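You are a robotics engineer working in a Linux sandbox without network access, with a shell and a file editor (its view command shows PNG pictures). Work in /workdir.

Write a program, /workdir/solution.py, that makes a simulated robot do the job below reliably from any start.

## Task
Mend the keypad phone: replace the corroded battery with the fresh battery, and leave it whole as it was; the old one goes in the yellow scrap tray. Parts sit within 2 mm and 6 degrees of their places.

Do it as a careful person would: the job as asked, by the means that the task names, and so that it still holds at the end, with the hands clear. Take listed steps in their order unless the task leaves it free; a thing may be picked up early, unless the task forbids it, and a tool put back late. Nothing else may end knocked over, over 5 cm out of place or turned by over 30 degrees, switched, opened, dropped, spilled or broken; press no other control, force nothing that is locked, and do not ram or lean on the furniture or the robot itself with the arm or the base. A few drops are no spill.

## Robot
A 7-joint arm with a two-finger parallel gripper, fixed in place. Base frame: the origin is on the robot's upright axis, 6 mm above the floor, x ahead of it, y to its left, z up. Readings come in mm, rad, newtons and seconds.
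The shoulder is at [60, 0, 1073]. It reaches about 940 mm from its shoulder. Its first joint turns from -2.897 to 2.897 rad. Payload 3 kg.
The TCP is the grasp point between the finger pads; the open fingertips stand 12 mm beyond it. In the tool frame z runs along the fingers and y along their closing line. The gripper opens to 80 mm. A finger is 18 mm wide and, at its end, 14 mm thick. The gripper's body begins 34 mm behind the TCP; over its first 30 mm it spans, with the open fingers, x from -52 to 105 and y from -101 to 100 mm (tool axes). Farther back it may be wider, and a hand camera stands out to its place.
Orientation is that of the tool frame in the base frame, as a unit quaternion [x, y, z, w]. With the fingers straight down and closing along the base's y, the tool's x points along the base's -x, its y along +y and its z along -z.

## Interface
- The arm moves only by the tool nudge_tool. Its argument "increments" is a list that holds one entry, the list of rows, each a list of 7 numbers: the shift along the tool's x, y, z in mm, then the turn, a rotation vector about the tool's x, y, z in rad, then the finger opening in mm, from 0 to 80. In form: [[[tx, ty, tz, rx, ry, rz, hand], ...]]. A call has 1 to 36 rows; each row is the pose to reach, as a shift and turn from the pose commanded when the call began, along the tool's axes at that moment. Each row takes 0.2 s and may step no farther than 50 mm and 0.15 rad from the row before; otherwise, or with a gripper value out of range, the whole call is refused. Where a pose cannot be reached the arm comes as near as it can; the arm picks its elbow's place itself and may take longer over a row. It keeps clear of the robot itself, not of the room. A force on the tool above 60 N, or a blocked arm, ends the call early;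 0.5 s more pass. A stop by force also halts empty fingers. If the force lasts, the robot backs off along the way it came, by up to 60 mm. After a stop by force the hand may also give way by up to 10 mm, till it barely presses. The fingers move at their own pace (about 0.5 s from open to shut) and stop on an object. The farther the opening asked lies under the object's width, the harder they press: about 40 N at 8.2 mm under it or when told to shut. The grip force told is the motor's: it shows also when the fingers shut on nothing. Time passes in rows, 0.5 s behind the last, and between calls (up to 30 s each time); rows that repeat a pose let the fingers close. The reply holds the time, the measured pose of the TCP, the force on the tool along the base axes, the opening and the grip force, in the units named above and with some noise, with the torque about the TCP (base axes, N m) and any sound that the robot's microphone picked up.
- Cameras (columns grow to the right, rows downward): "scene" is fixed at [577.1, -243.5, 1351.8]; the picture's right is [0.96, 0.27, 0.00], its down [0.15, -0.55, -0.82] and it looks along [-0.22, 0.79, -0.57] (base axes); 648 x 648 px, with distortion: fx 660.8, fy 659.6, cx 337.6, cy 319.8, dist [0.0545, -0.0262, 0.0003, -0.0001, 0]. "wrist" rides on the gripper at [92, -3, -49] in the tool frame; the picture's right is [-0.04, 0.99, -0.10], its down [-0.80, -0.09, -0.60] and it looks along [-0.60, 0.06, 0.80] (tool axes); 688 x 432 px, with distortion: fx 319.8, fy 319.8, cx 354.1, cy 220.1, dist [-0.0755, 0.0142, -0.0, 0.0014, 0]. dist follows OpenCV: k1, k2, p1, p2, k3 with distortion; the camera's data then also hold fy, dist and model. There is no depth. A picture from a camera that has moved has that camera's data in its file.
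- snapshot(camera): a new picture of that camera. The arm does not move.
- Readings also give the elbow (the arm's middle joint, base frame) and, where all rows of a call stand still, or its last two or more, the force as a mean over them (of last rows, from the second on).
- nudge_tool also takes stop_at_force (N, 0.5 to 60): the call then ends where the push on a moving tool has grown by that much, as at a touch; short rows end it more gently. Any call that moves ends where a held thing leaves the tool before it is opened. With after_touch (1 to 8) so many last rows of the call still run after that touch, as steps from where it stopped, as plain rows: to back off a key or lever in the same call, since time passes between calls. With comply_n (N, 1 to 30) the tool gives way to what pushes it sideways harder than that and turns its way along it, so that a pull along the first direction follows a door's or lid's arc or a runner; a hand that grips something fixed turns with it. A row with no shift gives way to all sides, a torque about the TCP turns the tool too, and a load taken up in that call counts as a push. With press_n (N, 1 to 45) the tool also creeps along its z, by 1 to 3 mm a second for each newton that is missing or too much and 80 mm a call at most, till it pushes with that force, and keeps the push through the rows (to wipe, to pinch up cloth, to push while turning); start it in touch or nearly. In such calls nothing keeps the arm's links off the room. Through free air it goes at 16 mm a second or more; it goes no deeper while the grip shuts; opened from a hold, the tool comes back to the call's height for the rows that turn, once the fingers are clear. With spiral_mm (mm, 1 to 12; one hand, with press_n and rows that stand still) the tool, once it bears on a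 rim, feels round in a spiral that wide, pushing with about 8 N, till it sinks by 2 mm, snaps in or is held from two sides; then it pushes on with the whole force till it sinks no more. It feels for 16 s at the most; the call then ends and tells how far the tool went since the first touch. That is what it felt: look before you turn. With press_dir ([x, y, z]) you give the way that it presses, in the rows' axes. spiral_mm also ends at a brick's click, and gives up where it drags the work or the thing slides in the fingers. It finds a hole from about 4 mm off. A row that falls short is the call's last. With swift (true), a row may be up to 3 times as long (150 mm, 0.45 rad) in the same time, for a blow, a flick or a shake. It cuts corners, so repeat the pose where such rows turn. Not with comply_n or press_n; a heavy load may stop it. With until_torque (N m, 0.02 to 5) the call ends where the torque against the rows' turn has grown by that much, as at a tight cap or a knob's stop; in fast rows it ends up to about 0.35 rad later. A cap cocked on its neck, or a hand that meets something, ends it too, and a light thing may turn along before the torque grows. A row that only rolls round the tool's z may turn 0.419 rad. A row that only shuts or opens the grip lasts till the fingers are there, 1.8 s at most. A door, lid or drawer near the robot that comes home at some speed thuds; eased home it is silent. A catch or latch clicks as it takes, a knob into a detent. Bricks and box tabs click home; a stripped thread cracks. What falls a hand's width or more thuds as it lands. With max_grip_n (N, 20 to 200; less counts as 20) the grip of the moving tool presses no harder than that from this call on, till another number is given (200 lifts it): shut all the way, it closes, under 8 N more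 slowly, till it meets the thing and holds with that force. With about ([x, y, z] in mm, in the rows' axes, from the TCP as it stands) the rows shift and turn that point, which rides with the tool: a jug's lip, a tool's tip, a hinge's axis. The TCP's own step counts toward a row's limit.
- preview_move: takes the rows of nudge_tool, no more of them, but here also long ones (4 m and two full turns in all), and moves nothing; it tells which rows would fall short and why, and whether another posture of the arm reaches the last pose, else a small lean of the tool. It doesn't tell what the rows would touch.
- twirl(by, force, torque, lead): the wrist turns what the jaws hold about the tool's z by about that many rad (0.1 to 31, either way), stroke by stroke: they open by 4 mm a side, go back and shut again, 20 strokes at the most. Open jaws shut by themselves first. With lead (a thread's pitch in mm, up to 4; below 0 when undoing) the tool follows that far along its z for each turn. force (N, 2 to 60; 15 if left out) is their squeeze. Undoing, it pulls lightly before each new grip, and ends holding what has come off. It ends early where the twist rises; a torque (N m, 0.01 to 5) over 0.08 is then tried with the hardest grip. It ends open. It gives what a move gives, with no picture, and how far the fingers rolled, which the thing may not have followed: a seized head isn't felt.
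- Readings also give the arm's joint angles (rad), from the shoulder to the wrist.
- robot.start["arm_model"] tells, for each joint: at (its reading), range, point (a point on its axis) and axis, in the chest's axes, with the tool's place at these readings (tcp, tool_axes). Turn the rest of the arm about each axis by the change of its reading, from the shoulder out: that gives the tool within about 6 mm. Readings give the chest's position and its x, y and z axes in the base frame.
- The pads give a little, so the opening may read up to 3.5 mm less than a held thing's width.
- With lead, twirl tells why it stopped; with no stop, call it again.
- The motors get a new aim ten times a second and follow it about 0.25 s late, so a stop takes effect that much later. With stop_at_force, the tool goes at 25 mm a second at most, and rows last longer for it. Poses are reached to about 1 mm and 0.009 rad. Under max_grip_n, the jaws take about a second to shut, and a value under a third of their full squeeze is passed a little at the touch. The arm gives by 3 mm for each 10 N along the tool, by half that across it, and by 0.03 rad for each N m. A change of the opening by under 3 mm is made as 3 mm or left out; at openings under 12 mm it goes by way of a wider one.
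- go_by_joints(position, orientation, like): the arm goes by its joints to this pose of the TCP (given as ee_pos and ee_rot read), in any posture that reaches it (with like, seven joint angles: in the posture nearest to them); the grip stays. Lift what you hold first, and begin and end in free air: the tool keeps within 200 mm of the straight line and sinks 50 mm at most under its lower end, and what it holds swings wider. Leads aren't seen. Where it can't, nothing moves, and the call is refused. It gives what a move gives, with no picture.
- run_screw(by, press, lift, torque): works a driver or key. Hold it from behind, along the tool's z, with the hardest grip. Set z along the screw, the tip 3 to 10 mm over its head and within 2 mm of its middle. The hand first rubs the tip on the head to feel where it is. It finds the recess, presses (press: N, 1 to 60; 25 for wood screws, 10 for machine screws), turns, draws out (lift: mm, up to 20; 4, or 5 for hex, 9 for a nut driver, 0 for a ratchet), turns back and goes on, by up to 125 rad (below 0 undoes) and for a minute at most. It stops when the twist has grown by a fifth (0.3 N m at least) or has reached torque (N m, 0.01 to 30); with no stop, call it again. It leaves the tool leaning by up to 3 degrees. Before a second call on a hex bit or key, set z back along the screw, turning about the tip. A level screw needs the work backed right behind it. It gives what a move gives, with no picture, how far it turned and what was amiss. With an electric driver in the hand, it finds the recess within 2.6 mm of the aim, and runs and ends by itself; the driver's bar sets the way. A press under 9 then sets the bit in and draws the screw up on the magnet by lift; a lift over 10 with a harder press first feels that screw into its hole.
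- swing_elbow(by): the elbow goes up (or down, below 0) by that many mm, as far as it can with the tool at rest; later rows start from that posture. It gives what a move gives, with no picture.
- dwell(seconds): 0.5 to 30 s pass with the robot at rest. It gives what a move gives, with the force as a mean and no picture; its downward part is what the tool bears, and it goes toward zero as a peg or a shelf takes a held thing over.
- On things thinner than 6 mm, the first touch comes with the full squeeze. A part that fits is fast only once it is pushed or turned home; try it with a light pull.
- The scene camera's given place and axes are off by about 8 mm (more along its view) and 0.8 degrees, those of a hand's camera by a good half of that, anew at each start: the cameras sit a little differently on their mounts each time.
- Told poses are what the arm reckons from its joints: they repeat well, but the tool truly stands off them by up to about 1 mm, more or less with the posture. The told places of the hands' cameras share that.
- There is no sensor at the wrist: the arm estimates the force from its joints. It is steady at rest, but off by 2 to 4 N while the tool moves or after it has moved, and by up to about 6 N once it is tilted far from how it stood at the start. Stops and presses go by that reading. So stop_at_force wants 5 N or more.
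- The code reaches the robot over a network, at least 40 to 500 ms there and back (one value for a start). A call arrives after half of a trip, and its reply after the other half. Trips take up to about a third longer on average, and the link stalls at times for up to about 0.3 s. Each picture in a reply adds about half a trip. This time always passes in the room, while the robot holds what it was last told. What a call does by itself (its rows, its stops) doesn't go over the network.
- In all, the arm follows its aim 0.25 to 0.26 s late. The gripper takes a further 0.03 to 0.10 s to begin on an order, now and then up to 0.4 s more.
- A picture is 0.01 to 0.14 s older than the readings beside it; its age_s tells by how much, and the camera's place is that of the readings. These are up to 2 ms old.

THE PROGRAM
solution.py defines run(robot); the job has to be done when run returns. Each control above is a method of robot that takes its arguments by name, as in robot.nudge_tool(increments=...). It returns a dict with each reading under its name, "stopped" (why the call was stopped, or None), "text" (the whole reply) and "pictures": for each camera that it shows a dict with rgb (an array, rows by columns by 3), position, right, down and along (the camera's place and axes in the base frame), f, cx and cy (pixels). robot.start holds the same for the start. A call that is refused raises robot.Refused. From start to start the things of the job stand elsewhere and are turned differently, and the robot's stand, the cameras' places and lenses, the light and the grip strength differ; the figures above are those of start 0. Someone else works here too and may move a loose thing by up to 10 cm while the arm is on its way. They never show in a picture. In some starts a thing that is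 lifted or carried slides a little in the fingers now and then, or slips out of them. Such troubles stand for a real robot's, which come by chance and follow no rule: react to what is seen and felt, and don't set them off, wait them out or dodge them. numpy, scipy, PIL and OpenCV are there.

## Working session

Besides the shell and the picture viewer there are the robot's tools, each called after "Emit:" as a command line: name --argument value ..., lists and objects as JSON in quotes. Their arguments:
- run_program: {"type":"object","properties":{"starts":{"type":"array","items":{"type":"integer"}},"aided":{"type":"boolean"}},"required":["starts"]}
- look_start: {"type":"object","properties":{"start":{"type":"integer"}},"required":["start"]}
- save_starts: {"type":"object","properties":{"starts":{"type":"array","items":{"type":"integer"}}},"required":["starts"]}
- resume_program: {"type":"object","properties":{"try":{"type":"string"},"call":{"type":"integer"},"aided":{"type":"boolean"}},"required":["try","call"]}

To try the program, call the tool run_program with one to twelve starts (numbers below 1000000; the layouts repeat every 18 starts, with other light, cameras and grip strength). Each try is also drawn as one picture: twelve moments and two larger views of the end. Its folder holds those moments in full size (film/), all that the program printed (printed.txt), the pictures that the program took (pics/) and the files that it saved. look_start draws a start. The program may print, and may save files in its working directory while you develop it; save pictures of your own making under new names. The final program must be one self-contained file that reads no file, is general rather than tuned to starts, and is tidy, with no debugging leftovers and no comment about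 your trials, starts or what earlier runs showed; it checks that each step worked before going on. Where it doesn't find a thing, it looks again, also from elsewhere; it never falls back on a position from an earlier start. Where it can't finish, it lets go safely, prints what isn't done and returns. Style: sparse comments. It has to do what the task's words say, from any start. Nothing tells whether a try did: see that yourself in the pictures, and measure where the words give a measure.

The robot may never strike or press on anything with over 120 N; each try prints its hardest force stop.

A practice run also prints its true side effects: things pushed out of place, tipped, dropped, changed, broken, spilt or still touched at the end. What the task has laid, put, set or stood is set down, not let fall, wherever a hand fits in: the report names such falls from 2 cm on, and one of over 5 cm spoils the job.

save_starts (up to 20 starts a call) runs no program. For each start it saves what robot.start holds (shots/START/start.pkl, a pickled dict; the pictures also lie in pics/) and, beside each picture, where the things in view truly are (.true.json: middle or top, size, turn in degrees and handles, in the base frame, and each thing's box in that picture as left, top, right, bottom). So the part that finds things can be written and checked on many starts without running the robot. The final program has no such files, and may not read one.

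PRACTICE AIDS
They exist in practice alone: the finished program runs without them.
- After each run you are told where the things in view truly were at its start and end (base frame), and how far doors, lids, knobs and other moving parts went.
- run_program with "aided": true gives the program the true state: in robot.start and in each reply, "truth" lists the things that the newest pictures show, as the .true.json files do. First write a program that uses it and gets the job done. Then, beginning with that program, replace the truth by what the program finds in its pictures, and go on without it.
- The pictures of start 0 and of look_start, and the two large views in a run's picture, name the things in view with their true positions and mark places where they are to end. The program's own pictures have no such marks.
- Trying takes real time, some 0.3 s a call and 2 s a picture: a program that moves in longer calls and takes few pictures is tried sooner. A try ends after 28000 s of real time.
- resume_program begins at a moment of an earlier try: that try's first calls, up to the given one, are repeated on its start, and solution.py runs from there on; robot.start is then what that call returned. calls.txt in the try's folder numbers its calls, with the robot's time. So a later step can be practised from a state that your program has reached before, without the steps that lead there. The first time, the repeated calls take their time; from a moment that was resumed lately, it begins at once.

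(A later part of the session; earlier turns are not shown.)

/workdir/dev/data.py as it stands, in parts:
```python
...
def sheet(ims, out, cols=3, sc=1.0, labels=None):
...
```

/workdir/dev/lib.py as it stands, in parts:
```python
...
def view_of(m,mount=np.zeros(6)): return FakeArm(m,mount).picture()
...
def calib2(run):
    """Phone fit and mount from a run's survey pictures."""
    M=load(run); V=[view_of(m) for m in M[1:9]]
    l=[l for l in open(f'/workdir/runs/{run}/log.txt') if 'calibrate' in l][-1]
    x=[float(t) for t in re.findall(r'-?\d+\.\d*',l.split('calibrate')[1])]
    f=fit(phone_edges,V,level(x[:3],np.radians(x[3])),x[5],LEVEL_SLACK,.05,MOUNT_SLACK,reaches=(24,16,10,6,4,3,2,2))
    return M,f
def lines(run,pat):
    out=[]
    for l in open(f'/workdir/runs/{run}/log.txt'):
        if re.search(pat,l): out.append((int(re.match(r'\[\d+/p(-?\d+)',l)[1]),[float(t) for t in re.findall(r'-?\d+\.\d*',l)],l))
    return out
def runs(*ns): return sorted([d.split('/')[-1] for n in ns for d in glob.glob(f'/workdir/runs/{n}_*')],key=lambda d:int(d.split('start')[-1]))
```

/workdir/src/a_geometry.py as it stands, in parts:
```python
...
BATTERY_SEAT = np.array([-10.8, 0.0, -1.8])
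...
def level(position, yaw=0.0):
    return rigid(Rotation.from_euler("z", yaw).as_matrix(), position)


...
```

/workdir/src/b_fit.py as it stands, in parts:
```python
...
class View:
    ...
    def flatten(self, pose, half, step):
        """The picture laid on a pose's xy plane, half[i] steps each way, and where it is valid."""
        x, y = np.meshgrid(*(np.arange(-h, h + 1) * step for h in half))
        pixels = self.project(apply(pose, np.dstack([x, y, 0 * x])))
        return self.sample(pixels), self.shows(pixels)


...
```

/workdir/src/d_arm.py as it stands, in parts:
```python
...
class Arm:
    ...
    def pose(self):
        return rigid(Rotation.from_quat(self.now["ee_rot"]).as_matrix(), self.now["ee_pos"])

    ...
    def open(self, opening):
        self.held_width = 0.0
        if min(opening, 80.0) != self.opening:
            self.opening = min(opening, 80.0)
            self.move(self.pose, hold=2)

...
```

```bash
cd /workdir && cat src/f_job.py; cat dev/devtail.py dev/build.py dev/ed.py dev/lib.py dev/sm.py dev/data.py
```

```text
# ---------------------------------------------------------------- the repair

BY_THE_SIDES = np.pi
FLUSH = 0.7
PITCHES = np.radians(np.arange(-15, 41, 5))


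class Repair(Bench):
    def __init__(self, robot):
        super().__init__(robot)
        self.held = None
        self.grip = None
        self.untouched = {self.cover, self.old}
        self.seat_touch = {}
        self.failed_grasps = []
        self.blocked_spots = []

    def near_seat(self, part, distance, angle):
        error = step_between(self.seat(part), part.pose)
        return np.linalg.norm(error[:2]) < distance and abs(error[2]) < 4 and abs(error[5]) < angle

    def hand_for(self, part, turn, pitch):
        """The tool's pose in the part's frame, the fingertips just above its underside."""
        return moved(hand_on(turn, pitch), (1.1 - part.size[2] * self.scale) * UP)

    def span(self, part, turn):
        return part.size[int(abs(np.cos(turn)) > 0.5)] * self.scale

    def choose_grasp(self, part, to_seat):
        def cost(grasp):
            turn, pitch = grasp
            hand = self.hand_for(part, turn, pitch)
            onward = self.strain(self.seat(part) @ hand) if to_seat else 0.0
            regrip = 4.0 if to_seat else 1.5
            return (self.strain(part.pose @ hand) + 2.5 * abs(pitch)
                    + (min(onward, regrip) if turn == BY_THE_SIDES else regrip)
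                    + 3 * self.failed_grasps.count((part, turn)))

        turns = [turn for turn in (BY_THE_SIDES, 0.0, np.pi / 2, -np.pi / 2) if self.span(part, turn) < 66]
        best = min(product(turns, PITCHES), key=cost)
        log('grasp', part.name, np.degrees(best), round(cost(best), 2), self.arm.spare_reach(part.pose @ self.hand_for(part, *best)), self.clearance(part.pose @ self.hand_for(part, *best)))  #DEV
        if cost(best) == np.inf:
            raise Trouble(f"the {part.name} is out of the hand's reach")
        return best

    def above(self, pose):
        return with_tips_at(pose, max(self.top + 8, tip_height(pose) + 8))

    def feel(self, touch, force=0.0):
        """Touch a top with the shut fingers and tell how much higher than expected it is.

        If it stands proud it is first pressed home, with this force at most.
        """
        arm = self.arm
        self.travel(self.above(touch))
        arm.open(0)
        if arm.move(moved(touch, 6 * UP), step=5, hold=2, stop_at_force=8):
            raise Trouble("something is in the way of the fingers")
        rest = arm.force
        if not arm.lower(14):
            raise Trouble("the part is not where it was seen")
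        log('   touch', arm.pose[:3, 3] - touch[:3, 3], arm.force - rest)  #DEV
        if force and arm.pose[2, 3] > touch[2, 3] + FLUSH:
            arm.push(force, rest, touch[2, 3] + FLUSH / 2)
            log('   pressed', arm.pose[:3, 3] - touch[:3, 3], arm.force - rest)  #DEV
        rise = arm.pose[2, 3] - touch[2, 3]
        arm.shift(6 * UP)
        return rise

    def head_in(self, view, slack=(2, 2, 2, 0, 0, 0.01)):
        result = fit(head_edges, [view], self.phone.pose, self.scale, slack, reaches=(12, 8, 5, 3, 2, 2))
        log('   head', step_between(self.phone.pose, result.pose) * [1, 1, 1, 57, 57, 57], round(result.support, 2))  #DEV
        return result

    def refresh_phone(self, view):
        head = self.head_in(view)
        if head.support < 0.5:
            raise Trouble("the phone is not in its place")
        self.phone.pose = head.pose

    def refresh_grip(self, view):
        """Measure how the held part sits in the fingers, since it may have slid."""
        def attempt(slide, sink, lean):
            guess = view.tool @ self.grip @ offset([slide, 0, -sink, 0, lean, 0])
            return fit(self.held.edges, [view], guess, self.scale, [4, 0.6, 2, 0.01, 0.05, 0.02])

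        best = attempt(0, 0, 0)
        if best.support < 0.8:
            others = [attempt(*start) for start in product((0, -4, 4, -9, 9), (0, 3), (0, -0.2, 0.2))]
            best = max(others, key=lambda result: result.support)
        log('   in hand', step_between(view.tool @ self.grip, best.pose) * [1, 1, 1, 57, 57, 57], round(best.support, 2))  #DEV
        if best.support < 0.45:
            raise Trouble(f"the {self.held.name} sits badly in the fingers")
        self.grip = np.linalg.inv(view.tool) @ best.pose

    def pick(self, part, to_seat=False):
        arm = self.arm
        seated = self.near_seat(part, 2.5, 0.07)
        turn, pitch = self.choose_grasp(part, to_seat or seated)
        self.travel(moved(self.above(part.pose @ hand_on(turn, pitch)), 4 * UP), hold=2)
        arm.open(80)
        view = arm.picture()
        if part in self.untouched:
            self.refresh_phone(view)
            part.pose = self.seat(part)
        elif not self.match(part, [view], part.pose):
            raise Trouble(f"the {part.name} has moved")
        self.failed_grasps.append((part, turn))
        touch = part.pose @ hand_on(turn, pitch)
        if part is self.old and part in self.untouched:
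            # Pulling off the cover may have loosened the phone in its jig.
            touch = with_tips_at(touch, tip_height(self.seat_touch[self.cover]) + part.seat[2] * self.scale)
            touch = moved(touch, self.feel(touch, 20) * UP)
        else:
            touch = moved(touch, self.feel(touch) * UP)
        part.pose = at_height(part.pose, (touch @ np.linalg.inv(hand_on(turn, pitch)))[2, 3])
        if part in self.untouched:
            self.seat_touch[part] = touch
            self.phone.pose = part.pose @ level(-part.seat * self.scale)
        grasp = part.pose @ self.hand_for(part, turn, pitch)
        arm.open(self.span(part, turn) + 12)
        if arm.move(grasp, step=2, stop_at_force=8) and arm.pose[2, 3] > grasp[2, 3] + 1.5:
            raise Trouble(f"a finger finds no room beside the {part.name}")
        arm.settle(grasp)
        self.untouched.discard(part)
        arm.grip(self.span(part, turn))
        self.failed_grasps.clear()
        self.held, self.grip = part, np.linalg.inv(arm.pose) @ part.pose
        dev_in_hand(self)  #DEV
        if seated:
            self.unseat()
        arm.move(self.above(arm.pose), step=8)

    def unseat(self):
        """Pull the gripped part off; if the phone comes along, jam it against its jig's end."""
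        arm = self.arm
        home, rest = arm.pose, arm.force
        for bearing in (0, 15, 21, 28):
            arm.pull(-bearing * self.phone.pose[:3, 0])
            arm.move(at_height(home, max(arm.pose[2, 3], home[2, 3] + 4)), hold=2)
            head = self.head_in(arm.picture(), (1, 1, 4, 0, 0, 0.01))
            if head.support > 0.5 and abs(head.pose[2, 3] - self.top) < 2:
                return
            arm.settle(moved(home, 3 * UP))
            arm.move(home, step=1.5, stop_at_force=8)
            arm.push(14, rest)
        self.release()
        raise Trouble("the phone comes out of its jig")

    def release(self):
        arm = self.arm
        self.held.pose = arm.pose @ self.grip
        arm.open(arm.width + 11)
        arm.move(self.above(arm.pose), step=12)

    def set_down(self, pose):
        arm, goal = self.arm, pose @ np.linalg.inv(self.grip)
        self.travel(self.above(goal), step=25)
        touched = arm.move(moved(goal, 4 * UP), step=4, stop_at_force=8) or arm.lower(13)
        log('set down', touched, arm.pose[:3, 3] - goal[:3, 3], pose)  #DEV
        if not touched or arm.pose[2, 3] > goal[2, 3] + 7:
            self.blocked_spots.append(pose)
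            arm.move(self.above(arm.pose), step=12)
            raise Trouble(f"the {self.held.name} cannot be set down there")
        arm.shift(2 * UP, hold=0)
        self.release()

    def park(self):
        """Lay the held part on bare mat, where it is easy to take up again for the phone."""
        part, hand = self.held, np.linalg.inv(self.grip)
        length, width, height = part.size * self.scale
        footprint = np.array([[x * length, y * (width + 40), 0]
                              for x, y in product(np.linspace(-0.5, 0.5, 5), repeat=2)])
        others = [(other.pose, other.size) for other in (self.tray, self.cover, self.fresh, self.old)
                  if other is not part and other.pose is not None]
        others += [(pose, BATTERY) for pose in self.blocked_spots]
        best, lowest = None, np.inf
        for x, y, turn in product(range(-240, 241, 12), range(-180, 181, 12), (0, 0.5, -0.5, 1, -1)):
            cost = np.hypot(x, y) / 100 + abs(turn)
            if cost > lowest:
                continue
            pose = at_height(self.seat(part) @ level([x, y, 0], turn), self.table + height)
            points = apply(pose, footprint)
            room = min(self.mat.read(self.mat.room, points).min(),
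                       *((np.abs(apply(np.linalg.inv(at), points)) - size / 2)[:, :2].max(1).min()
                         for at, size in others))
            if room > 6:
                cost += max(0, 1 - room / 20) + apart(pose, self.arm.pose) / 400 + self.strain(pose @ hand)
                cost += self.strain(pose @ self.hand_for(part, BY_THE_SIDES, 0.0))
                if cost < lowest:
                    best, lowest = pose, cost
        if best is None:
            raise Trouble(f"there is no room to lay down the {part.name}")
        self.set_down(best)

    def insert(self):
        arm, part = self.arm, self.held
        goal = self.seat(part) @ np.linalg.inv(self.grip)
        if self.grip[0, 0] < 0.5 or self.strain(goal) == np.inf:
            return self.park()
        self.travel(self.above(goal), step=25, hold=2)
        for height in (10, 10) if part is self.cover else (5, 3.5):
            view = arm.picture()
            self.refresh_grip(view)
            self.refresh_phone(view)
            goal = self.seat(part) @ np.linalg.inv(self.grip)
            if arm.spare_reach(goal) < 0 or self.clearance(goal) < 3:
                raise Trouble(f"the {part.name} has turned in the fingers")
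            arm.settle(at_height(goal, arm.pose[2, 3]))
            arm.settle(moved(goal, height * UP))
        rest = arm.force
        arm.move(goal, step=1.5, hold=2, stop_at_force=7)
        log('   lowered', step_between(goal, arm.pose) * [1, 1, 1, 57, 57, 57], arm.force - rest)  #DEV
        if part is self.cover:
            arm.push(45, rest, goal[2, 3] + FLUSH)
        else:
            arm.push(10, rest)
        log('   pushed', step_between(goal, arm.pose) * [1, 1, 1, 57, 57, 57], arm.force - rest)  #DEV
        if part is self.fresh and arm.pose[2, 3] > goal[2, 3] + 0.9:
            arm.wriggle()
            log('   spiral', step_between(goal, arm.pose) * [1, 1, 1, 57, 57, 57], arm.force - rest)  #DEV
        dev_in_hand(self)  #DEV
        self.release()

    def refit(self, part, touch, force):
        """Bring a part to its seat; once it lies there, press it and feel that it is home."""
        self.locate(part)
        log('   off seat', step_between(self.seat(part), part.pose) * [1, 1, 1, 57, 57, 57])  #DEV
        if self.near_seat(part, 2.0, 0.05) and self.feel(touch, force) < FLUSH:
            return True
        self.pick(part, to_seat=True)
        self.insert()
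        return False

    def take_off_cover(self):
        if self.cover not in self.untouched:
            pose = self.locate(self.cover)
            if pose[2, 3] < self.table + COVER[2] * self.scale + 2.5 and tilt_of(pose) < 0.05:
                return True
        self.pick(self.cover)
        self.park()
        return False

    def scrap_old_battery(self):
        old = self.old
        if old.pattern is None:
            view = self.look(old.pose[:3, 3], yaw_of(old.pose) + np.pi, 0.5)
            seen = fit(old.edges, [view], self.seat(old), self.scale, LEVEL_SLACK / 5)
            log('old in bay', step_between(self.seat(old), seen.pose), seen.support)  #DEV
            if seen.support < 0.5:
                raise Trouble("no battery shows in the open phone")
            old.pattern = old.tint(view.flatten(seen.pose, (25, 15), self.scale)[0])
        tray = self.locate(self.tray)
        if old not in self.untouched:
            x, y, z = step_between(tray, self.locate(old))[:3]
            if abs(x) < 38 and abs(y) < 32 and z < 2:
                return True
        self.pick(old)
        self.drop_in_tray()
        return False

    def drop_in_tray(self):
        hand, height = np.linalg.inv(self.grip), self.table + 4 + BATTERY[2] * self.scale

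        def cost(pose):
            turn = self.arm.heading(pose @ hand) - self.arm.heading(self.arm.pose)
            return self.strain(pose @ hand) + abs(turn) / 3 + apart(pose, self.tray.pose) / 15 + 8 * tilt_of(pose)

        pose = min((at_height(self.tray.pose @ level([x, 0, 0], turn) @ offset([0, 0, 0, 0, lean, 0]),
                              height + 25 * abs(lean))
                    for x, turn, lean in product((0, -15, 15), np.arange(12) * np.pi / 6, (0, -0.3, 0.3))),
                   key=cost)
        if cost(pose) == np.inf:
            raise Trouble("the scrap tray is out of reach")
        self.travel(self.above(pose @ hand), step=25, hold=2)
        view = self.arm.picture()
        view.hide(apply(view.tool @ self.grip, BATTERY_SOLID * self.scale * 1.2))
        if not shows_tray(view, self.tray.pose):
            raise Trouble("the scrap tray has moved")
        self.set_down(pose)

    def fit_fresh_battery(self):
        return self.refit(self.fresh, self.seat_touch[self.old], 15)

    def close_phone(self):
        return self.refit(self.cover, self.seat_touch[self.cover], 46)

    def look_round(self):
        self.survey()
        return True

    def free_hand(self):
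        """Put down whatever is held and raise the hand."""
        arm = self.arm
        try:
            if self.mat:
                arm.move(self.above(arm.pose), step=8)
            for _ in range(2):
                if arm.held_width:
                    self.park()
        except (Trouble, self.robot.Refused):
            if arm.held_width:
                arm.lower(50, step=3)
                self.release()

    def carry_out(self, step):
        """Repeat a step until it sees its work done."""
        for _ in range(9):
            try:
                log('==', step.__name__, self.arm.now['time'])  #DEV
                if step():
                    return True
            except (Trouble, self.robot.Refused) as trouble:
                print(f"Trouble: {trouble}.")
                self.free_hand()
        return False


def run(robot):
    repair = Repair(robot)
    steps = [(repair.look_round, "finding the phone"),
             (repair.take_off_cover, "taking off the cover"),
             (repair.scrap_old_battery, "putting the corroded battery in the scrap tray"),
             (repair.fit_fresh_battery, "fitting the fresh battery"),
             (repair.close_phone, "closing the phone")]
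    while steps and repair.carry_out(steps[0][0]):
        steps.pop(0)
    if repair.mat:
        repair.look(repair.phone.pose[:3, 3], repair.outward, 0.1, 300)
    print("Not done: " + ", ".join(name for _, name in steps) + "." if steps else "The phone is mended.")


import pickle, traceback, time as _time
np.set_printoptions(suppress=True, precision=2, linewidth=200)
DEV = dict(T={}, meta=[], calls=[], n=0, lines=[])
_print = print
def log(*a):
    a = [np.r_[x[:3, 3], np.degrees([yaw_of(x), tilt_of(x)])].round(1) if getattr(x, 'shape', 0) == (4, 4) else round(float(x), 2) if isinstance(x, float) else x for x in a]
    DEV['lines'].append(f"[{DEV['n']}/p{len(DEV['meta']) - 1}] " + ' '.join(map(str, a)))
def print(*a):
    log('!!', *a); _print(f"[{DEV['n']}]", *a)
def error_of(part, pose):
    x = DEV['T'].get({'cover': 'battery cover', 'scrap tray': 'yellow scrap tray'}.get(part.name, part.name))
    return '' if not x else ('truth', (pose[:3, 3] - [*x['centre'][:2], x['foot_top_z'][1]]).round(1).tolist(), x['yaw'], x['tilt'])
def dev_in_hand(s):
    if not EXTRA: return
    v = s.arm.picture(); s.head_in(v)
    f = fit(s.held.edges, [v], v.tool @ s.grip, s.scale, [4, 0.6, 2, 0.01, 0.05, 0.02])
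    log('   (dev in hand)', step_between(v.tool @ s.grip, f.pose) * [1, 1, 1, 57, 57, 57], f.support)
class Spy:
    def __init__(s, robot):
        s.r = robot; s.start = robot.start; s.Refused = robot.Refused; s.now = robot.start
    def nudge_tool(s, **kw):
        r = s.now = s.r.nudge_tool(**kw); DEV['n'] += 1; rows = kw.pop('increments')[0]
        DEV['calls'].append(f"[{DEV['n']}] t{r['time']} n{len(rows)} {np.round(rows[-1], 3).tolist()} {kw} -> {r['ee_pos']} F {r.get('mean force', r['wrist_force'])} w {r['gripper_width']} g {r['grasp_force']} {r.get('heard') or ''} {r['stopped'] or ''}")
        if r.get('heard'): log('   heard', r['heard'])
        return r
    def snapshot(s, camera):
        r = s.r.snapshot(camera=camera); DEV['n'] += 1
        for x in r.pop('truth', []): DEV['T'][x['name']] = x
        if camera == 'wrist':
            DEV['meta'].append(dict(tag=str(DEV['n']) + 'c', cam={k: v for k, v in r['pictures']['wrist'].items() if k != 'rgb'}, pos=s.now['ee_pos'], quat=s.now['ee_rot'], width=s.now['gripper_width'], truth=dict(DEV['T'])))
        return r
_run = run
EXTRA = False
def run(robot):
    t = _time.process_time()
    try: _run(Spy(robot))
    except Exception: print(traceback.format_exc())
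    finally:
        _print('calls', DEV['n'], 'pics', len(DEV['meta']), 'cpu', round(_time.process_time() - t))
        pickle.dump(DEV['meta'], open('meta.pkl', 'wb')); open('log.txt', 'w').write('\n'.join(DEV['lines']) + '\n'); open('moves.txt', 'w').write('\n'.join(DEV['calls']) + '\n')
import glob,sys
s=''.join(open(f).read() for f in sorted(glob.glob('/workdir/src/*.py')))
if 'final' in sys.argv: s=''.join(l for l in s.splitlines(True) if '#DEV' not in l)
else:
    s+=open('/workdir/dev/devtail.py').read()
    if 'extra' in sys.argv: s=s.replace('EXTRA = False','EXTRA = True')
    for a in sys.argv[1:]:
        if a.endswith('.py'): s+=open(a).read()
compile(s,'solution.py','exec'); open('/workdir/solution.py','w').write(s); print(len(s.splitlines()),'lines')
def sub(f,*pairs):
    p='/workdir/src/'+f+'.py'; s=open(p).read()
    for a,b in pairs:
        if isinstance(a,tuple):
            i=s.index(a[0]); j=s.index(a[1],i+1) if a[1] else len(s); s=s[:i]+b+s[j:]
        else:
            assert s.count(a)==1,(s.count(a),a); s=s.replace(a,b)
    open(p,'w').write(s)
import sys, glob; sys.path.insert(0, '/workdir/dev')
from data import *
for f in sorted(glob.glob('/workdir/src/*.py')): exec(compile(open(f).read(), f, 'exec'))
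np.set_printoptions(suppress=True, precision=2, linewidth=200)
def true_pose(m, name):
    x = m['truth'][name]; return level([*x['centre'][:2], (x['foot_top_z'][1] * 2 + x['centre'][2] + x['size'][2] / 2) / 3], np.radians(x['yaw']))
def tool(m): return rigid(Rotation.from_quat(m['quat']).as_matrix(), m['pos'])
def overlay(v, model, f, z=3, pad=20):
    eye = apply(np.linalg.inv(f.pose), v.eye) / f.scale
    P = np.vstack([v.project(apply(f.pose, p * f.scale)) for p, _, _ in model(eye)])
    lo = np.maximum(P.min(0) - pad, 0).astype(int); hi = np.minimum(P.max(0) + pad, v.rgb.shape[1::-1]).astype(int)
    im = cv2.resize(v.rgb.astype(np.uint8)[lo[1]:hi[1], lo[0]:hi[0]], None, fx=z, fy=z, interpolation=cv2.INTER_CUBIC)
    for p in P: cv2.circle(im, tuple(np.round((p - lo + 0.5) * z - 0.5).astype(int).tolist()), 1, (0, 255, 0), -1)
    return im
def log(*a):
    if VERBOSE: print(*[np.r_[x[:3,3],np.degrees([yaw_of(x),tilt_of(x)])].round(1) if getattr(x,'shape',0)==(4,4) else x for x in a])
VERBOSE=True
class FakeArm(Arm):
    def __init__(s,m,mount):
        s.now=dict(ee_pos=m['pos'],ee_rot=m['quat'],gripper_width=m['width']); s.mount=mount; s.m=m; s.robot=s
        s.camera=np.linalg.inv(s.pose)@View(pic(m)).told
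    def snapshot(s,camera): return dict(pictures=dict(wrist=pic(s.m)))
def view_of(m,mount=np.zeros(6)): return FakeArm(m,mount).picture()
battery_edges=fresh_edges
import re
def calib2(run):
    """Phone fit and mount from a run's survey pictures."""
    M=load(run); V=[view_of(m) for m in M[1:9]]
    l=[l for l in open(f'/workdir/runs/{run}/log.txt') if 'calibrate' in l][-1]
    x=[float(t) for t in re.findall(r'-?\d+\.\d*',l.split('calibrate')[1])]
    f=fit(phone_edges,V,level(x[:3],np.radians(x[3])),x[5],LEVEL_SLACK,.05,MOUNT_SLACK,reaches=(24,16,10,6,4,3,2,2))
    return M,f
def lines(run,pat):
    out=[]
    for l in open(f'/workdir/runs/{run}/log.txt'):
        if re.search(pat,l): out.append((int(re.match(r'\[\d+/p(-?\d+)',l)[1]),[float(t) for t in re.findall(r'-?\d+\.\d*',l)],l))
    return out
def runs(*ns): return sorted([d.split('/')[-1] for n in ns for d in glob.glob(f'/workdir/runs/{n}_*')],key=lambda d:int(d.split('start')[-1]))
import sys,glob,re
pat=sys.argv[2] if len(sys.argv)>2 else '!!'
for d in sorted(glob.glob(f'/workdir/runs/{sys.argv[1]}_*'),key=lambda d:int(d.split('start')[-1])):
    L=[re.sub(r'\s+',' ',l)[:int(sys.argv[3]) if len(sys.argv)>3 else 110] for l in open(d+'/log.txt') if re.search(pat,l)]
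    print(d.split('_')[-1],*L,sep='\n  ' if len(L)>2 else ' ')
import pickle, glob, cv2, numpy as np, json
def load(run):
    M = pickle.load(open(f'/workdir/runs/{run}/meta.pkl', 'rb'))
    fs = sorted(glob.glob(f'/workdir/runs/{run}/pics/*_wrist.png'))[1:]
    assert len(fs) == len(M), (len(fs), len(M))
    for m, f in zip(M, fs): m['file'] = f
    return M
def pic(m): return dict(m['cam'], rgb=cv2.imread(m['file'])[..., ::-1].copy())
def sheet(ims, out, cols=3, sc=1.0, labels=None):
    ims = [cv2.resize(i, None, fx=sc, fy=sc, interpolation=cv2.INTER_CUBIC if sc > 1 else cv2.INTER_AREA) for i in ims]
    h = max(i.shape[0] for i in ims); w = max(i.shape[1] for i in ims)
    M = np.zeros(((len(ims) + cols - 1) // cols * h, cols * w, 3), np.uint8)
    for k, i in enumerate(ims):
        if i.ndim == 2: i = np.dstack([i] * 3)
        i = np.ascontiguousarray(i)
        if labels: cv2.putText(i, str(labels[k]), (3, 13), 0, 0.45, (255, 255, 0), 1)
        M[k // cols * h:k // cols * h + i.shape[0], k % cols * w:k % cols * w + i.shape[1]] = i
    cv2.imwrite(out, M[..., ::-1])
if __name__ == '__main__':
    import sys
    ims = []; L = []
    for a in sys.argv[3:]:
        run, tags = a.split(':')
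        for k, m in enumerate(load(run)):
            if m['tag'] in tags.split(',') or str(k) in tags.split(','): ims.append(pic(m)['rgb']); L.append(f"{run} {k} {m['tag']}")
    sheet(ims, '/workdir/pics/m.png', int(sys.argv[1]), float(sys.argv[2]), L)
```

```bash
cd /workdir/dev && cat ../runs/021_start4/log.txt | cut -c1-150 | sed -n 1,200p | grep -v cand | head -120; cat ../runs/021_start4/printed.txt | head -20; ls ../runs/021_start4
```

```text
[0/p-1] == look_round 0.0
[9/p3] calibrate [326.4 641.9 770.4 -43.1   0. ] 0.99 [-0.05 -0.15  0.47  0.    0.    0.  ] 0.92
[9/p3] board 62 100 [450.46 805.28 826.27] [-0.39 -0.77  0.5 ] 383.95
[19/p8] calibrate [330.7 639.5 765.  -43.    0. ] 0.99 [-4.99 -2.03  5.18  0.    0.    0.  ] 0.94
[19/p8] board 145 272 [449.21 791.24 799.78] [-0.39 -0.78  0.5 ] 384.01
[19/p8] == take_off_cover 23.5
[19/p8] grasp cover [180.   0.] 0.0 97.28 40.46
[21/p9]    head [ 0.05 -0.33 -0.04  0.    0.   -0.  ] 0.72
[25/p9]    touch [-0.33  0.23 -0.04] [ 0.04 -1.43  0.32]
[33/p9] grip 44.9 45.8 39.1
[34/p10]    head [ 0.1  -0.12 -0.34  0.    0.   -0.02] 0.7
[34/p10]    (dev in hand) [ 0.11 -0.42 -0.56  0.04  0.35 -0.02] 0.75
[35/p10]    heard pop
[35/p10]    pull [-0.21  0.53 -2.24] [-0.2  0.1  2. ] pop
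[36/p10]    pull [-1.73 -0.54  0.28] [0.2 0.  3. ] None
[37/p10]    pull [-1.78 -1.54 -0.14] [0.1 0.  5. ] None
[39/p11]    head [ 0.24 -0.07 -0.48  0.    0.   -0.05] 0.73
[43/p11] set down True [-0.31  0.96 -0.13] [246.2 570.1 740.8 -43.    0. ]
[46/p11] == take_off_cover 60.1
[49/p12]    match cover 1 [246.4 571.  741.6 137.1   0. ] 1.0 0.98
[53/p14]    match cover 3 [246.4 571.  740.9 -42.9   0. ] 1.0 0.96
[53/p14] located cover [246.4 571.  740.9 -42.9   0. ] ('truth', [0.4, -0.0, 0.9], -43.0, 0)
[53/p14] == scrap_old_battery 66.7
[55/p15] old in bay [ 0.03  0.12 -0.13  0.    0.    0.  ] 1.0
[57/p16] located scrap tray [444.6 494.2 750.2 140.    0. ] ('truth', [-1.4, 1.2, -6.8], -38.0, 0)
[57/p16] grasp corroded battery [180.   0.] 0.0 98.53 40.14
[59/p17]    head [ 0.11 -0.19 -0.17  0.    0.    0.04] 0.99
[63/p17]    touch [ 0.1  -0.22 -0.02] [ 1.08 -0.44 -1.49]
[71/p17] grip 31.3 32.6 39.4
[72/p18]    head [ 0.02 -0.04 -0.26  0.    0.    0.06] 0.97
[72/p18]    (dev in hand) [ 0.9  -0.45 -0.01  0.01  0.41  0.24] 0.91
[73/p18]    pull [-0.22 -0.05 -1.92] [ 0.  -0.1  0.2] None
[74/p18]    pull [ 0.26 -0.66 -0.4 ] [0.  0.  3.2] None
[76/p19]    head [ 0.08  0.12 -0.49  0.    0.    0.1 ] 1.0
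[79/p20]    tray [1. 0.]
[82/p20] set down True [ 0.04  0.5  -0.73] [444.6 494.2 743.4 -40.    0. ]
[85/p20] == scrap_old_battery 108.4
[88/p21] located scrap tray [445.5 494.6 750.2 140.    0. ] ('truth', [-0.5, 1.6, -6.8], -38.0, 0)
[90/p22]    match corroded battery 1 [444.2 495.4 739.6 -40.2   0. ] 0.97 0.97
[94/p24]    match corroded battery 3 [444.2 495.7 738.8 -40.4   0. ] 0.38 -0.33
[94/p24]    match corroded battery 1 [358.3 574.9 757.4 -44.    9.5] 0.72 0.37
[94/p24]    match corroded battery 1 [401.8 488.4 762.5 142.3   0. ] 0.48 0.3
[98/p26]    match corroded battery 1 [415.7 497.2 739.7 -39.5   0. ] 0.96 0.93
[102/p28]    match corroded battery 3 [414.9 496.1 742.6 -39.5   0. ] 0.86 0.93
[102/p28] located corroded battery [414.9 496.1 742.6 -39.5   0. ] ('truth', [-0.1, 0.1, 0.6], -39.0, 0)
[102/p28] == fit_fresh_battery 133.5
[104/p29]    match fresh battery 1 [182.3 770.6 754.2 -46.9   0. ] 0.99 0.98
[108/p31]    match fresh battery 3 [182.1 770.2 754.  -46.7   0. ] 0.98 0.97
[108/p31] located fresh battery [182.1 770.2 754.  -46.7   0. ] ('truth', [0.1, 0.2, 0.0], -47.0, 0)
[108/p31]    off seat [-187.22   -5.14   -9.06    0.      0.     -3.73]
[108/p31] grasp fresh battery [180.   0.] 0.0 16.41 27.35
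[110/p32]    match fresh battery 1 [182.3 770.3 754.2 -46.7   0. ] 1.0 0.96
[114/p32]    touch [ 0.17  0.29 -0.04] [ 0.92 -0.31  0.66]
[122/p32] grip 31.3 32.6 39.5
[123/p33]    head [0. 0. 0. 0. 0. 0.] 0.0
[123/p33]    (dev in hand) [-0.27 -0.45  0.07 -0.13 -0.07  0.1 ] 1.0
[126/p34]    in hand [-0.21 -0.43  0.08 -0.13 -0.03  0.12] 1.0
[126/p34]    head [-0.03  0.4  -0.33  0.    0.    0.06] 0.99
[135/p35]    in hand [ 0.1  -0.03  0.06 -0.06 -0.07  0.04] 1.0
[135/p35]    head [ 0.   -0.39 -0.01  0.    0.   -0.01] 0.99
[144/p35]    lowered [ 0.3  -0.22 -1.68 -0.06 -0.19  0.14] [-0.9   0.46  3.49]
[147/p35] push [ 0.05 -1.15  9.77] [-0.21 -0.07  1.4 ] [-0.06 -0.03 -4.18]
[148/p35]    pushed [ 0.09 -0.29 -0.28  0.02  0.02 -0.01] [1.1 1.5 4.1]
[149/p36]    head [-0.08  0.25 -0.03  0.    0.    0.02] 0.97
[149/p36]    (dev in hand) [ 0.26 -0.    0.16 -0.03 -0.07  0.03] 0.82
[151/p36] == fit_fresh_battery 190.0
[154/p37]    match fresh battery 1 [323.2 646.8 764.  -43.    0. ] 0.95 0.98
[158/p39]    match fresh battery 3 [322.9 647.  763.2 -43.    0. ] 0.94 0.97
[158/p39] located fresh battery [322.9 647.  763.2 -43.    0. ] ('truth', [-0.1, 0.0, 0.2], -43.0, 0)
[158/p39]    off seat [-0.25  0.67  0.41  0.    0.   -0.05]
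[162/p39]    touch [ 0.5  -0.12 -0.2 ] [ 0.34 -1.11  2.17]
[163/p39] == close_phone 205.1
[167/p40]    match cover 1 [246.5 571.1 741.7 -43.    0. ] 1.0 0.98
[171/p42]    match cover 3 [246.2 571.  741.  -43.    0. ] 1.0 0.97
[171/p42] located cover [246.2 571.  741.  -43.    0. ] ('truth', [0.2, 0.0, 1.0], -43.0, 0)
[171/p42]    off seat [  -0.9  -107.13  -23.56    0.      0.     -0.08]
[171/p42] grasp cover [180.   0.] 0.0 189.88 16.91
[173/p43]    match cover 1 [246.5 570.9 740.7 -43.    0. ] 1.0 0.95
[177/p43]    touch [ 0.86  0.26 -0.39] [ 0.06 -0.37  1.14]
[185/p43] grip 44.9 45.8 39.8
[186/p44]    head [ 0.  0.  0.  0.  0. -0.] 0.0
[186/p44]    (dev in hand) [-0.08 -0.31 -0.07  0.01  0.14 -0.05] 1.0
[189/p45]    in hand [-0.35 -0.31 -0.33 -0.04  0.43 -0.01] 0.98
[189/p45]    head [ 0.11  0.22 -0.07  0.    0.   -0.01] 1.0
[198/p46]    in hand [-0.03 -0.   -0.01  0.    0.14 -0.02] 0.98
[198/p46]    head [-0.15 -0.18 -0.    0.    0.    0.01] 0.97
[207/p46]    lowered [-0.29 -0.25 -1.09  0.06  0.01  0.1 ] [-1.03  1.45  2.7 ]
[210/p46]    heard snap
[210/p46] push [-0.05 -3.48 11.98] [0.32 0.5  1.3 ] [-0.23  0.14 -4.8 ]
[211/p46]    pushed [ 0.03  0.25  0.21 -0.02 -0.21 -0.05] [-0.2  0.1  5.6]
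[212/p47]    head [-0.14  0.11  0.2   0.    0.   -0.03] 0.72
[212/p47]    (dev in hand) [ 0.21  0.    0.05  0.    0.18 -0.09] 0.74
[214/p47] == close_phone 263.1
[217/p48]    match cover 1 [320.1 649.1 764.8 -43.1   0. ] 0.88 0.99
[221/p50]    match cover 3 [320.  649.3 764.8 -43.1   0. ] 0.92 0.97
[221/p50] located cover [320.  649.3 764.8 -43.1   0. ] ('truth', [0.0, 0.3, 0.8], -43.0, 0)
[221/p50]    off seat [-0.1   0.36  0.29  0.    0.   -0.13]
[225/p50]    touch [-0.23  0.23 -0.2 ] [-0.02 -1.19  0.78]
[229/p51] !! The phone is mended.
[229] The phone is mended.
calls 229 pics 52 cpu 11
calls.txt
film
film.png
log.txt
meta.pkl
moves.txt
pics
printed.txt
solution.py
```

View /workdir/start0/pics/000_scene.png

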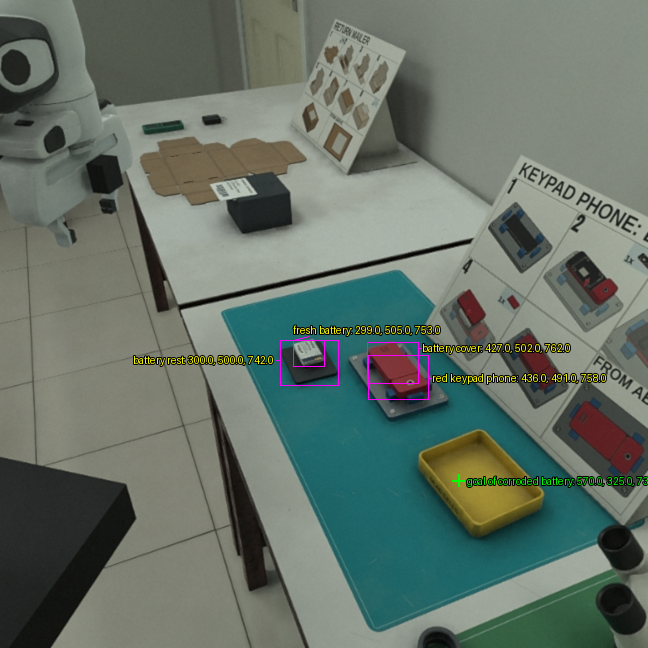

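```bash
cd /workdir/dev && python3 data.py 3 0.75 021_start4:21,22,23,24,27,28; cat ../runs/021_start8/log.txt | cut -c1-130 | sed -n 18,100p
```

```text
[19/p8]    cand fresh battery 0.69 [275.1 588.  762.   70.    0. ]
[19/p8]    cand fresh battery 0.68 [ 147.6  817.9  762.  -100.     0. ]
[19/p8]    cand fresh battery 0.67 [455.8 587.1 762.  180.    0. ]
[19/p8]    cand fresh battery 0.67 [254.3 769.5 762.  150.    0. ]
[19/p8]    cand fresh battery 0.94 [454.4 589.8 762.  140.    0. ]
[19/p8]    cand fresh battery 0.7 [522.5 657.1 762.  -50.    0. ]
[19/p8]    cand fresh battery 0.7 [754.  435.5 762.  -80.    0. ]
[19/p8] == take_off_cover 25.2
[19/p8] grasp cover [180.   0.] 0.0 46.42 40.44
[21/p9]    head [ 0.33 -0.09 -0.12  0.    0.    0.04] 0.72
[25/p9]    touch [0.06 0.31 0.23] [ 0.33 -0.16  0.14]
[33/p9] grip 45.1 45.9 35.8
[34/p10]    head [ 0.09 -0.02 -0.4   0.    0.   -0.02] 0.7
[34/p10]    (dev in hand) [ 0.52 -0.07 -0.43 -0.05  0.43 -0.1 ] 0.7
[35/p10]    pull [ 0.22  0.54 -2.24] [0. 0. 0.] None
[36/p10]    heard pop
[36/p10]    pull [ 0.62  1.39 -1.29] [-0.1  0.2  3.2] pop
[38/p11]    head [ 0.11  0.03 -0.45  0.    0.   -0.05] 0.72
[42/p11] set down True [-0.09  1.01 -0.26] [207.2 636.1 750.8 -38.1   0. ]
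[45/p11] == take_off_cover 60.6
[48/p12]    cand cover 0.98 [207.8 636.  752.1 -40.    0. ]
[48/p12]    match cover 1 [207.2 636.1 752.2 -38.7   0. ] 1.0 0.99
[52/p14]    match cover 3 [206.9 636.2 751.2 -38.6   0. ] 1.0 0.98
[52/p14] located cover [206.9 636.2 751.2 -38.6   0. ] ('truth', [-0.1, 0.2, 1.2], -39.0, 0)
[52/p14] == scrap_old_battery 67.3
[54/p15] old in bay [ 0.27  0.32  0.27  0.    0.   -0.  ] 0.99
[56/p16]    cand scrap tray 0.84 [ 93.6 742.6 760.1 -10.    0. ]
[56/p16]    cand scrap tray 0.66 [113.6 738.3 760.1  80.    0. ]
[56/p16]    cand scrap tray 0.66 [  75.1  746.5  760.1 -100.     0. ]
[56/p16] located scrap tray [ 93.6 742.6 760.1 -10.    0. ] ('truth', [-2.4, 0.6, -8.9], -14.0, 0)
[56/p16] grasp corroded battery [180.   0.] 0.0 47.72 39.94
[58/p17]    head [ 0.    0.16 -0.3   0.    0.    0.08] 0.98
[62/p17]    touch [-0.17  0.69  0.19] [ 0.97 -1.56  0.61]
[70/p17] grip 31.5 32.7 36.7
[71/p18]    head [ 0.   -0.05 -0.72  0.    0.   -0.06] 0.99
[71/p18]    (dev in hand) [ 1.53  0.18  0.   -0.06  0.27  0.24] 0.92
[72/p18]    pull [ 0.08  0.17 -1.59] [-0.2 -0.1  0.5] None
[73/p18]    pull [-1.44 -1.17  2.46] [0.  0.  2.5] None
[74/p18]    pull [-0.99  0.36  2.5 ] [-0.2 -0.2  4.7] None
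[76/p19]    head [ 0.08 -0.21 -0.48  0.    0.   -0.05] 0.98
[78/p19] !! Trouble: the part slipped out of the fingers.
[79/p19] == scrap_old_battery 102.1
[82/p20]    cand scrap tray 0.83 [ 93.9 742.5 760.3 170.    0. ]
[82/p20]    cand scrap tray 0.65 [ 74.7 745.9 760.3  80.    0. ]
[82/p20]    cand scrap tray 0.65 [ 113.1  739.1  760.3 -100.     0. ]
[82/p20] located scrap tray [ 93.9 742.5 760.3 170.    0. ] ('truth', [-2.1, 0.5, -8.7], -14.0, 0)
[84/p21]    cand corroded battery 0.62 [ 85.7 552.2 752.3 170.    0. ]
[84/p21]    cand corroded battery 0.62 [302.8 718.4 764.3 170.    0. ]
[84/p21]    cand corroded battery 0.59 [154.5 763.8 752.3 -40.    0. ]
[84/p21]    match corroded battery 1 [ 87.8 543.8 754.8 139.2   5.5] 0.6 0.01
[84/p21]    match corroded battery 1 [302.5 706.6 758.  144.3   8.4] 0.44 0.01
[84/p21]    match corroded battery 1 [145.8 765.6 748.7 -30.8   0. ] 0.44 0.44
[86/p22]    cand corroded battery 0.64 [ -56.1  783.8  764.3 -130.     0. ]
[86/p22]    cand corroded battery 0.64 [429.6 578.  764.3 150.    0. ]
[86/p22]    cand corroded battery 0.64 [ 466.7  562.8  764.3 -140.     0. ]
[88/p23]    cand corroded battery 0.66 [-209.8  818.7  764.3  180.     0. ]
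[88/p23]    cand corroded battery 0.64 [126.8 728.8 764.3 -70.    0. ]
[88/p23]    cand corroded battery 0.64 [143.2 729.5 752.3 -70.    0. ]
[88/p23]    match corroded battery 1 [-203.2  813.2  771.1  179.1    0. ] 0.0 0.64
[88/p23]    match corroded battery 1 [130.7 732.4 759.9 -44.2  22.9] 0.31 0.52
[88/p23]    match corroded battery 1 [144.3 730.3 749.5 -60.    0. ] 0.16 0.53
[90/p24]    cand corroded battery 0.64 [325.8 643.5 776.3 -30.    0. ]
[90/p24]    cand corroded battery 0.63 [ 466.9  560.6  776.3 -130.     0. ]
[90/p24]    cand corroded battery 0.63 [444.5 611.4 752.3  60.    0. ]
[90/p24]    match corroded battery 1 [315.1 650.7 768.3 -37.9   7.1] 0.73 0.33
[90/p24]    match corroded battery 1 [ 464.2  561.1  787.3 -139.9    0. ] 0.56 0.49
[90/p24]    match corroded battery 1 [449.8 605.4 756.4  66.   38.3] 0.64 0.48
[92/p25]    cand corroded battery 0.68 [194.9 741.5 752.3 -20.    0. ]
[92/p25]    cand corroded battery 0.65 [ 267.2 1017.9  764.3  -50.     0. ]
[92/p25]    cand corroded battery 0.64 [283.5 690.6 752.3 -30.    0. ]
[94/p26]    cand corroded battery 0.68 [194.9 739.7 752.3 -30.    0. ]
[94/p26]    cand corroded battery 0.66 [287.7 687.4 752.3 -30.    0. ]
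[94/p26]    cand corroded battery 0.64 [265.9 690.7 776.3 -30.    0. ]
[94/p26]    match corroded battery 1 [193.4 741.4 753.1 -28.6  13.2] 0.93 0.7
[100/p28]    match corroded battery 3 [193.2 740.5 754.9 -28.6  13.2] 0.85 0.61
[100/p28] located corroded battery [193.2 740.5 754.9 -28.6  13.2] ('truth', [0.2, 0.5, -6.1], -29.0, 14)
[100/p28] grasp corroded battery [180.   0.] 0.0 18.38 20.54
[102/p29]    match corroded battery 1 [191.1 741.  754.4 -28.8  17.8] 0.98 0.42
[102/p29] !! Trouble: the corroded battery has moved.
[103/p29] == scrap_old_battery 147.9
[105/p30]    cand scrap tray 0.83 [ 93.7 742.5 760.3 -10.    0. ]
[105/p30]    cand scrap tray 0.66 [  75.2  746.5  760.3 -100.     0. ]
[105/p30]    cand scrap tray 0.66 [113.8 739.7 760.3  80.    0. ]
```

View /workdir/pics/m.png

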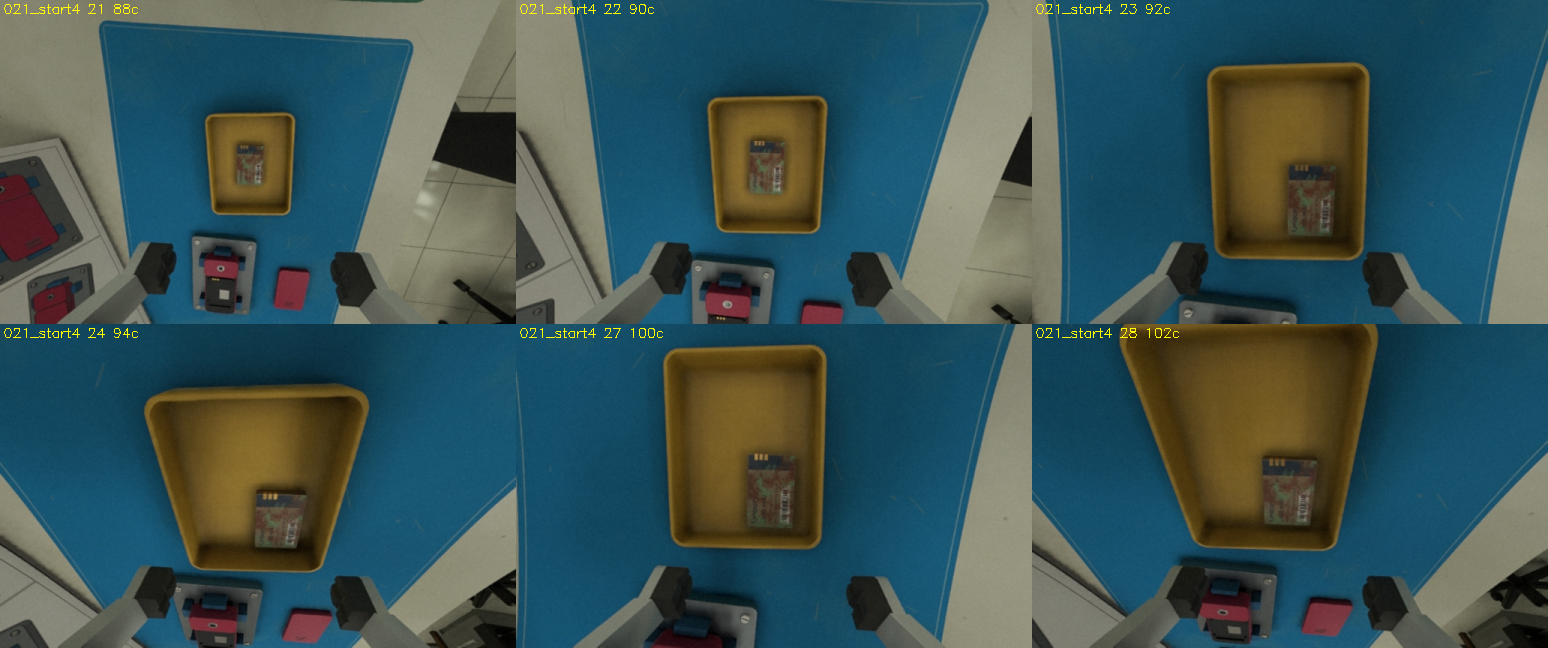

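```bash
cd /workdir/dev && cat > t8.py <<'E'
from lib import *
import lib, pickle, os
lib.VERBOSE=False
out=[];C={}
for run in runs('019','021'):
    M,f=calib2(run); C[run]=(f.pose,f.scale,f.mount)
    L=lines(run,'old in bay')
    if not L: continue
    v=view_of(M[L[0][0]],f.mount)
    p=f.pose@level(BATTERY_SEAT*f.scale)
    out.append(v.flatten(p,(110,75),f.scale/3)[0][::-1].clip(0,255).astype(np.uint8))
    L=lines(run,'located corroded')
    if L:
        x=L[0][1]; v=view_of(M[L[0][0]-1],f.mount)
        out.append(v.flatten(level(x[:3],np.radians(x[3])),(110,75),f.scale/3)[0][::-1].clip(0,255).astype(np.uint8))
pickle.dump(C,open('calib.pkl','wb'))
sheet(out,'/workdir/pics/m.png',6,1.0)
E
python3 t8.py
```

```text
(no output)
```

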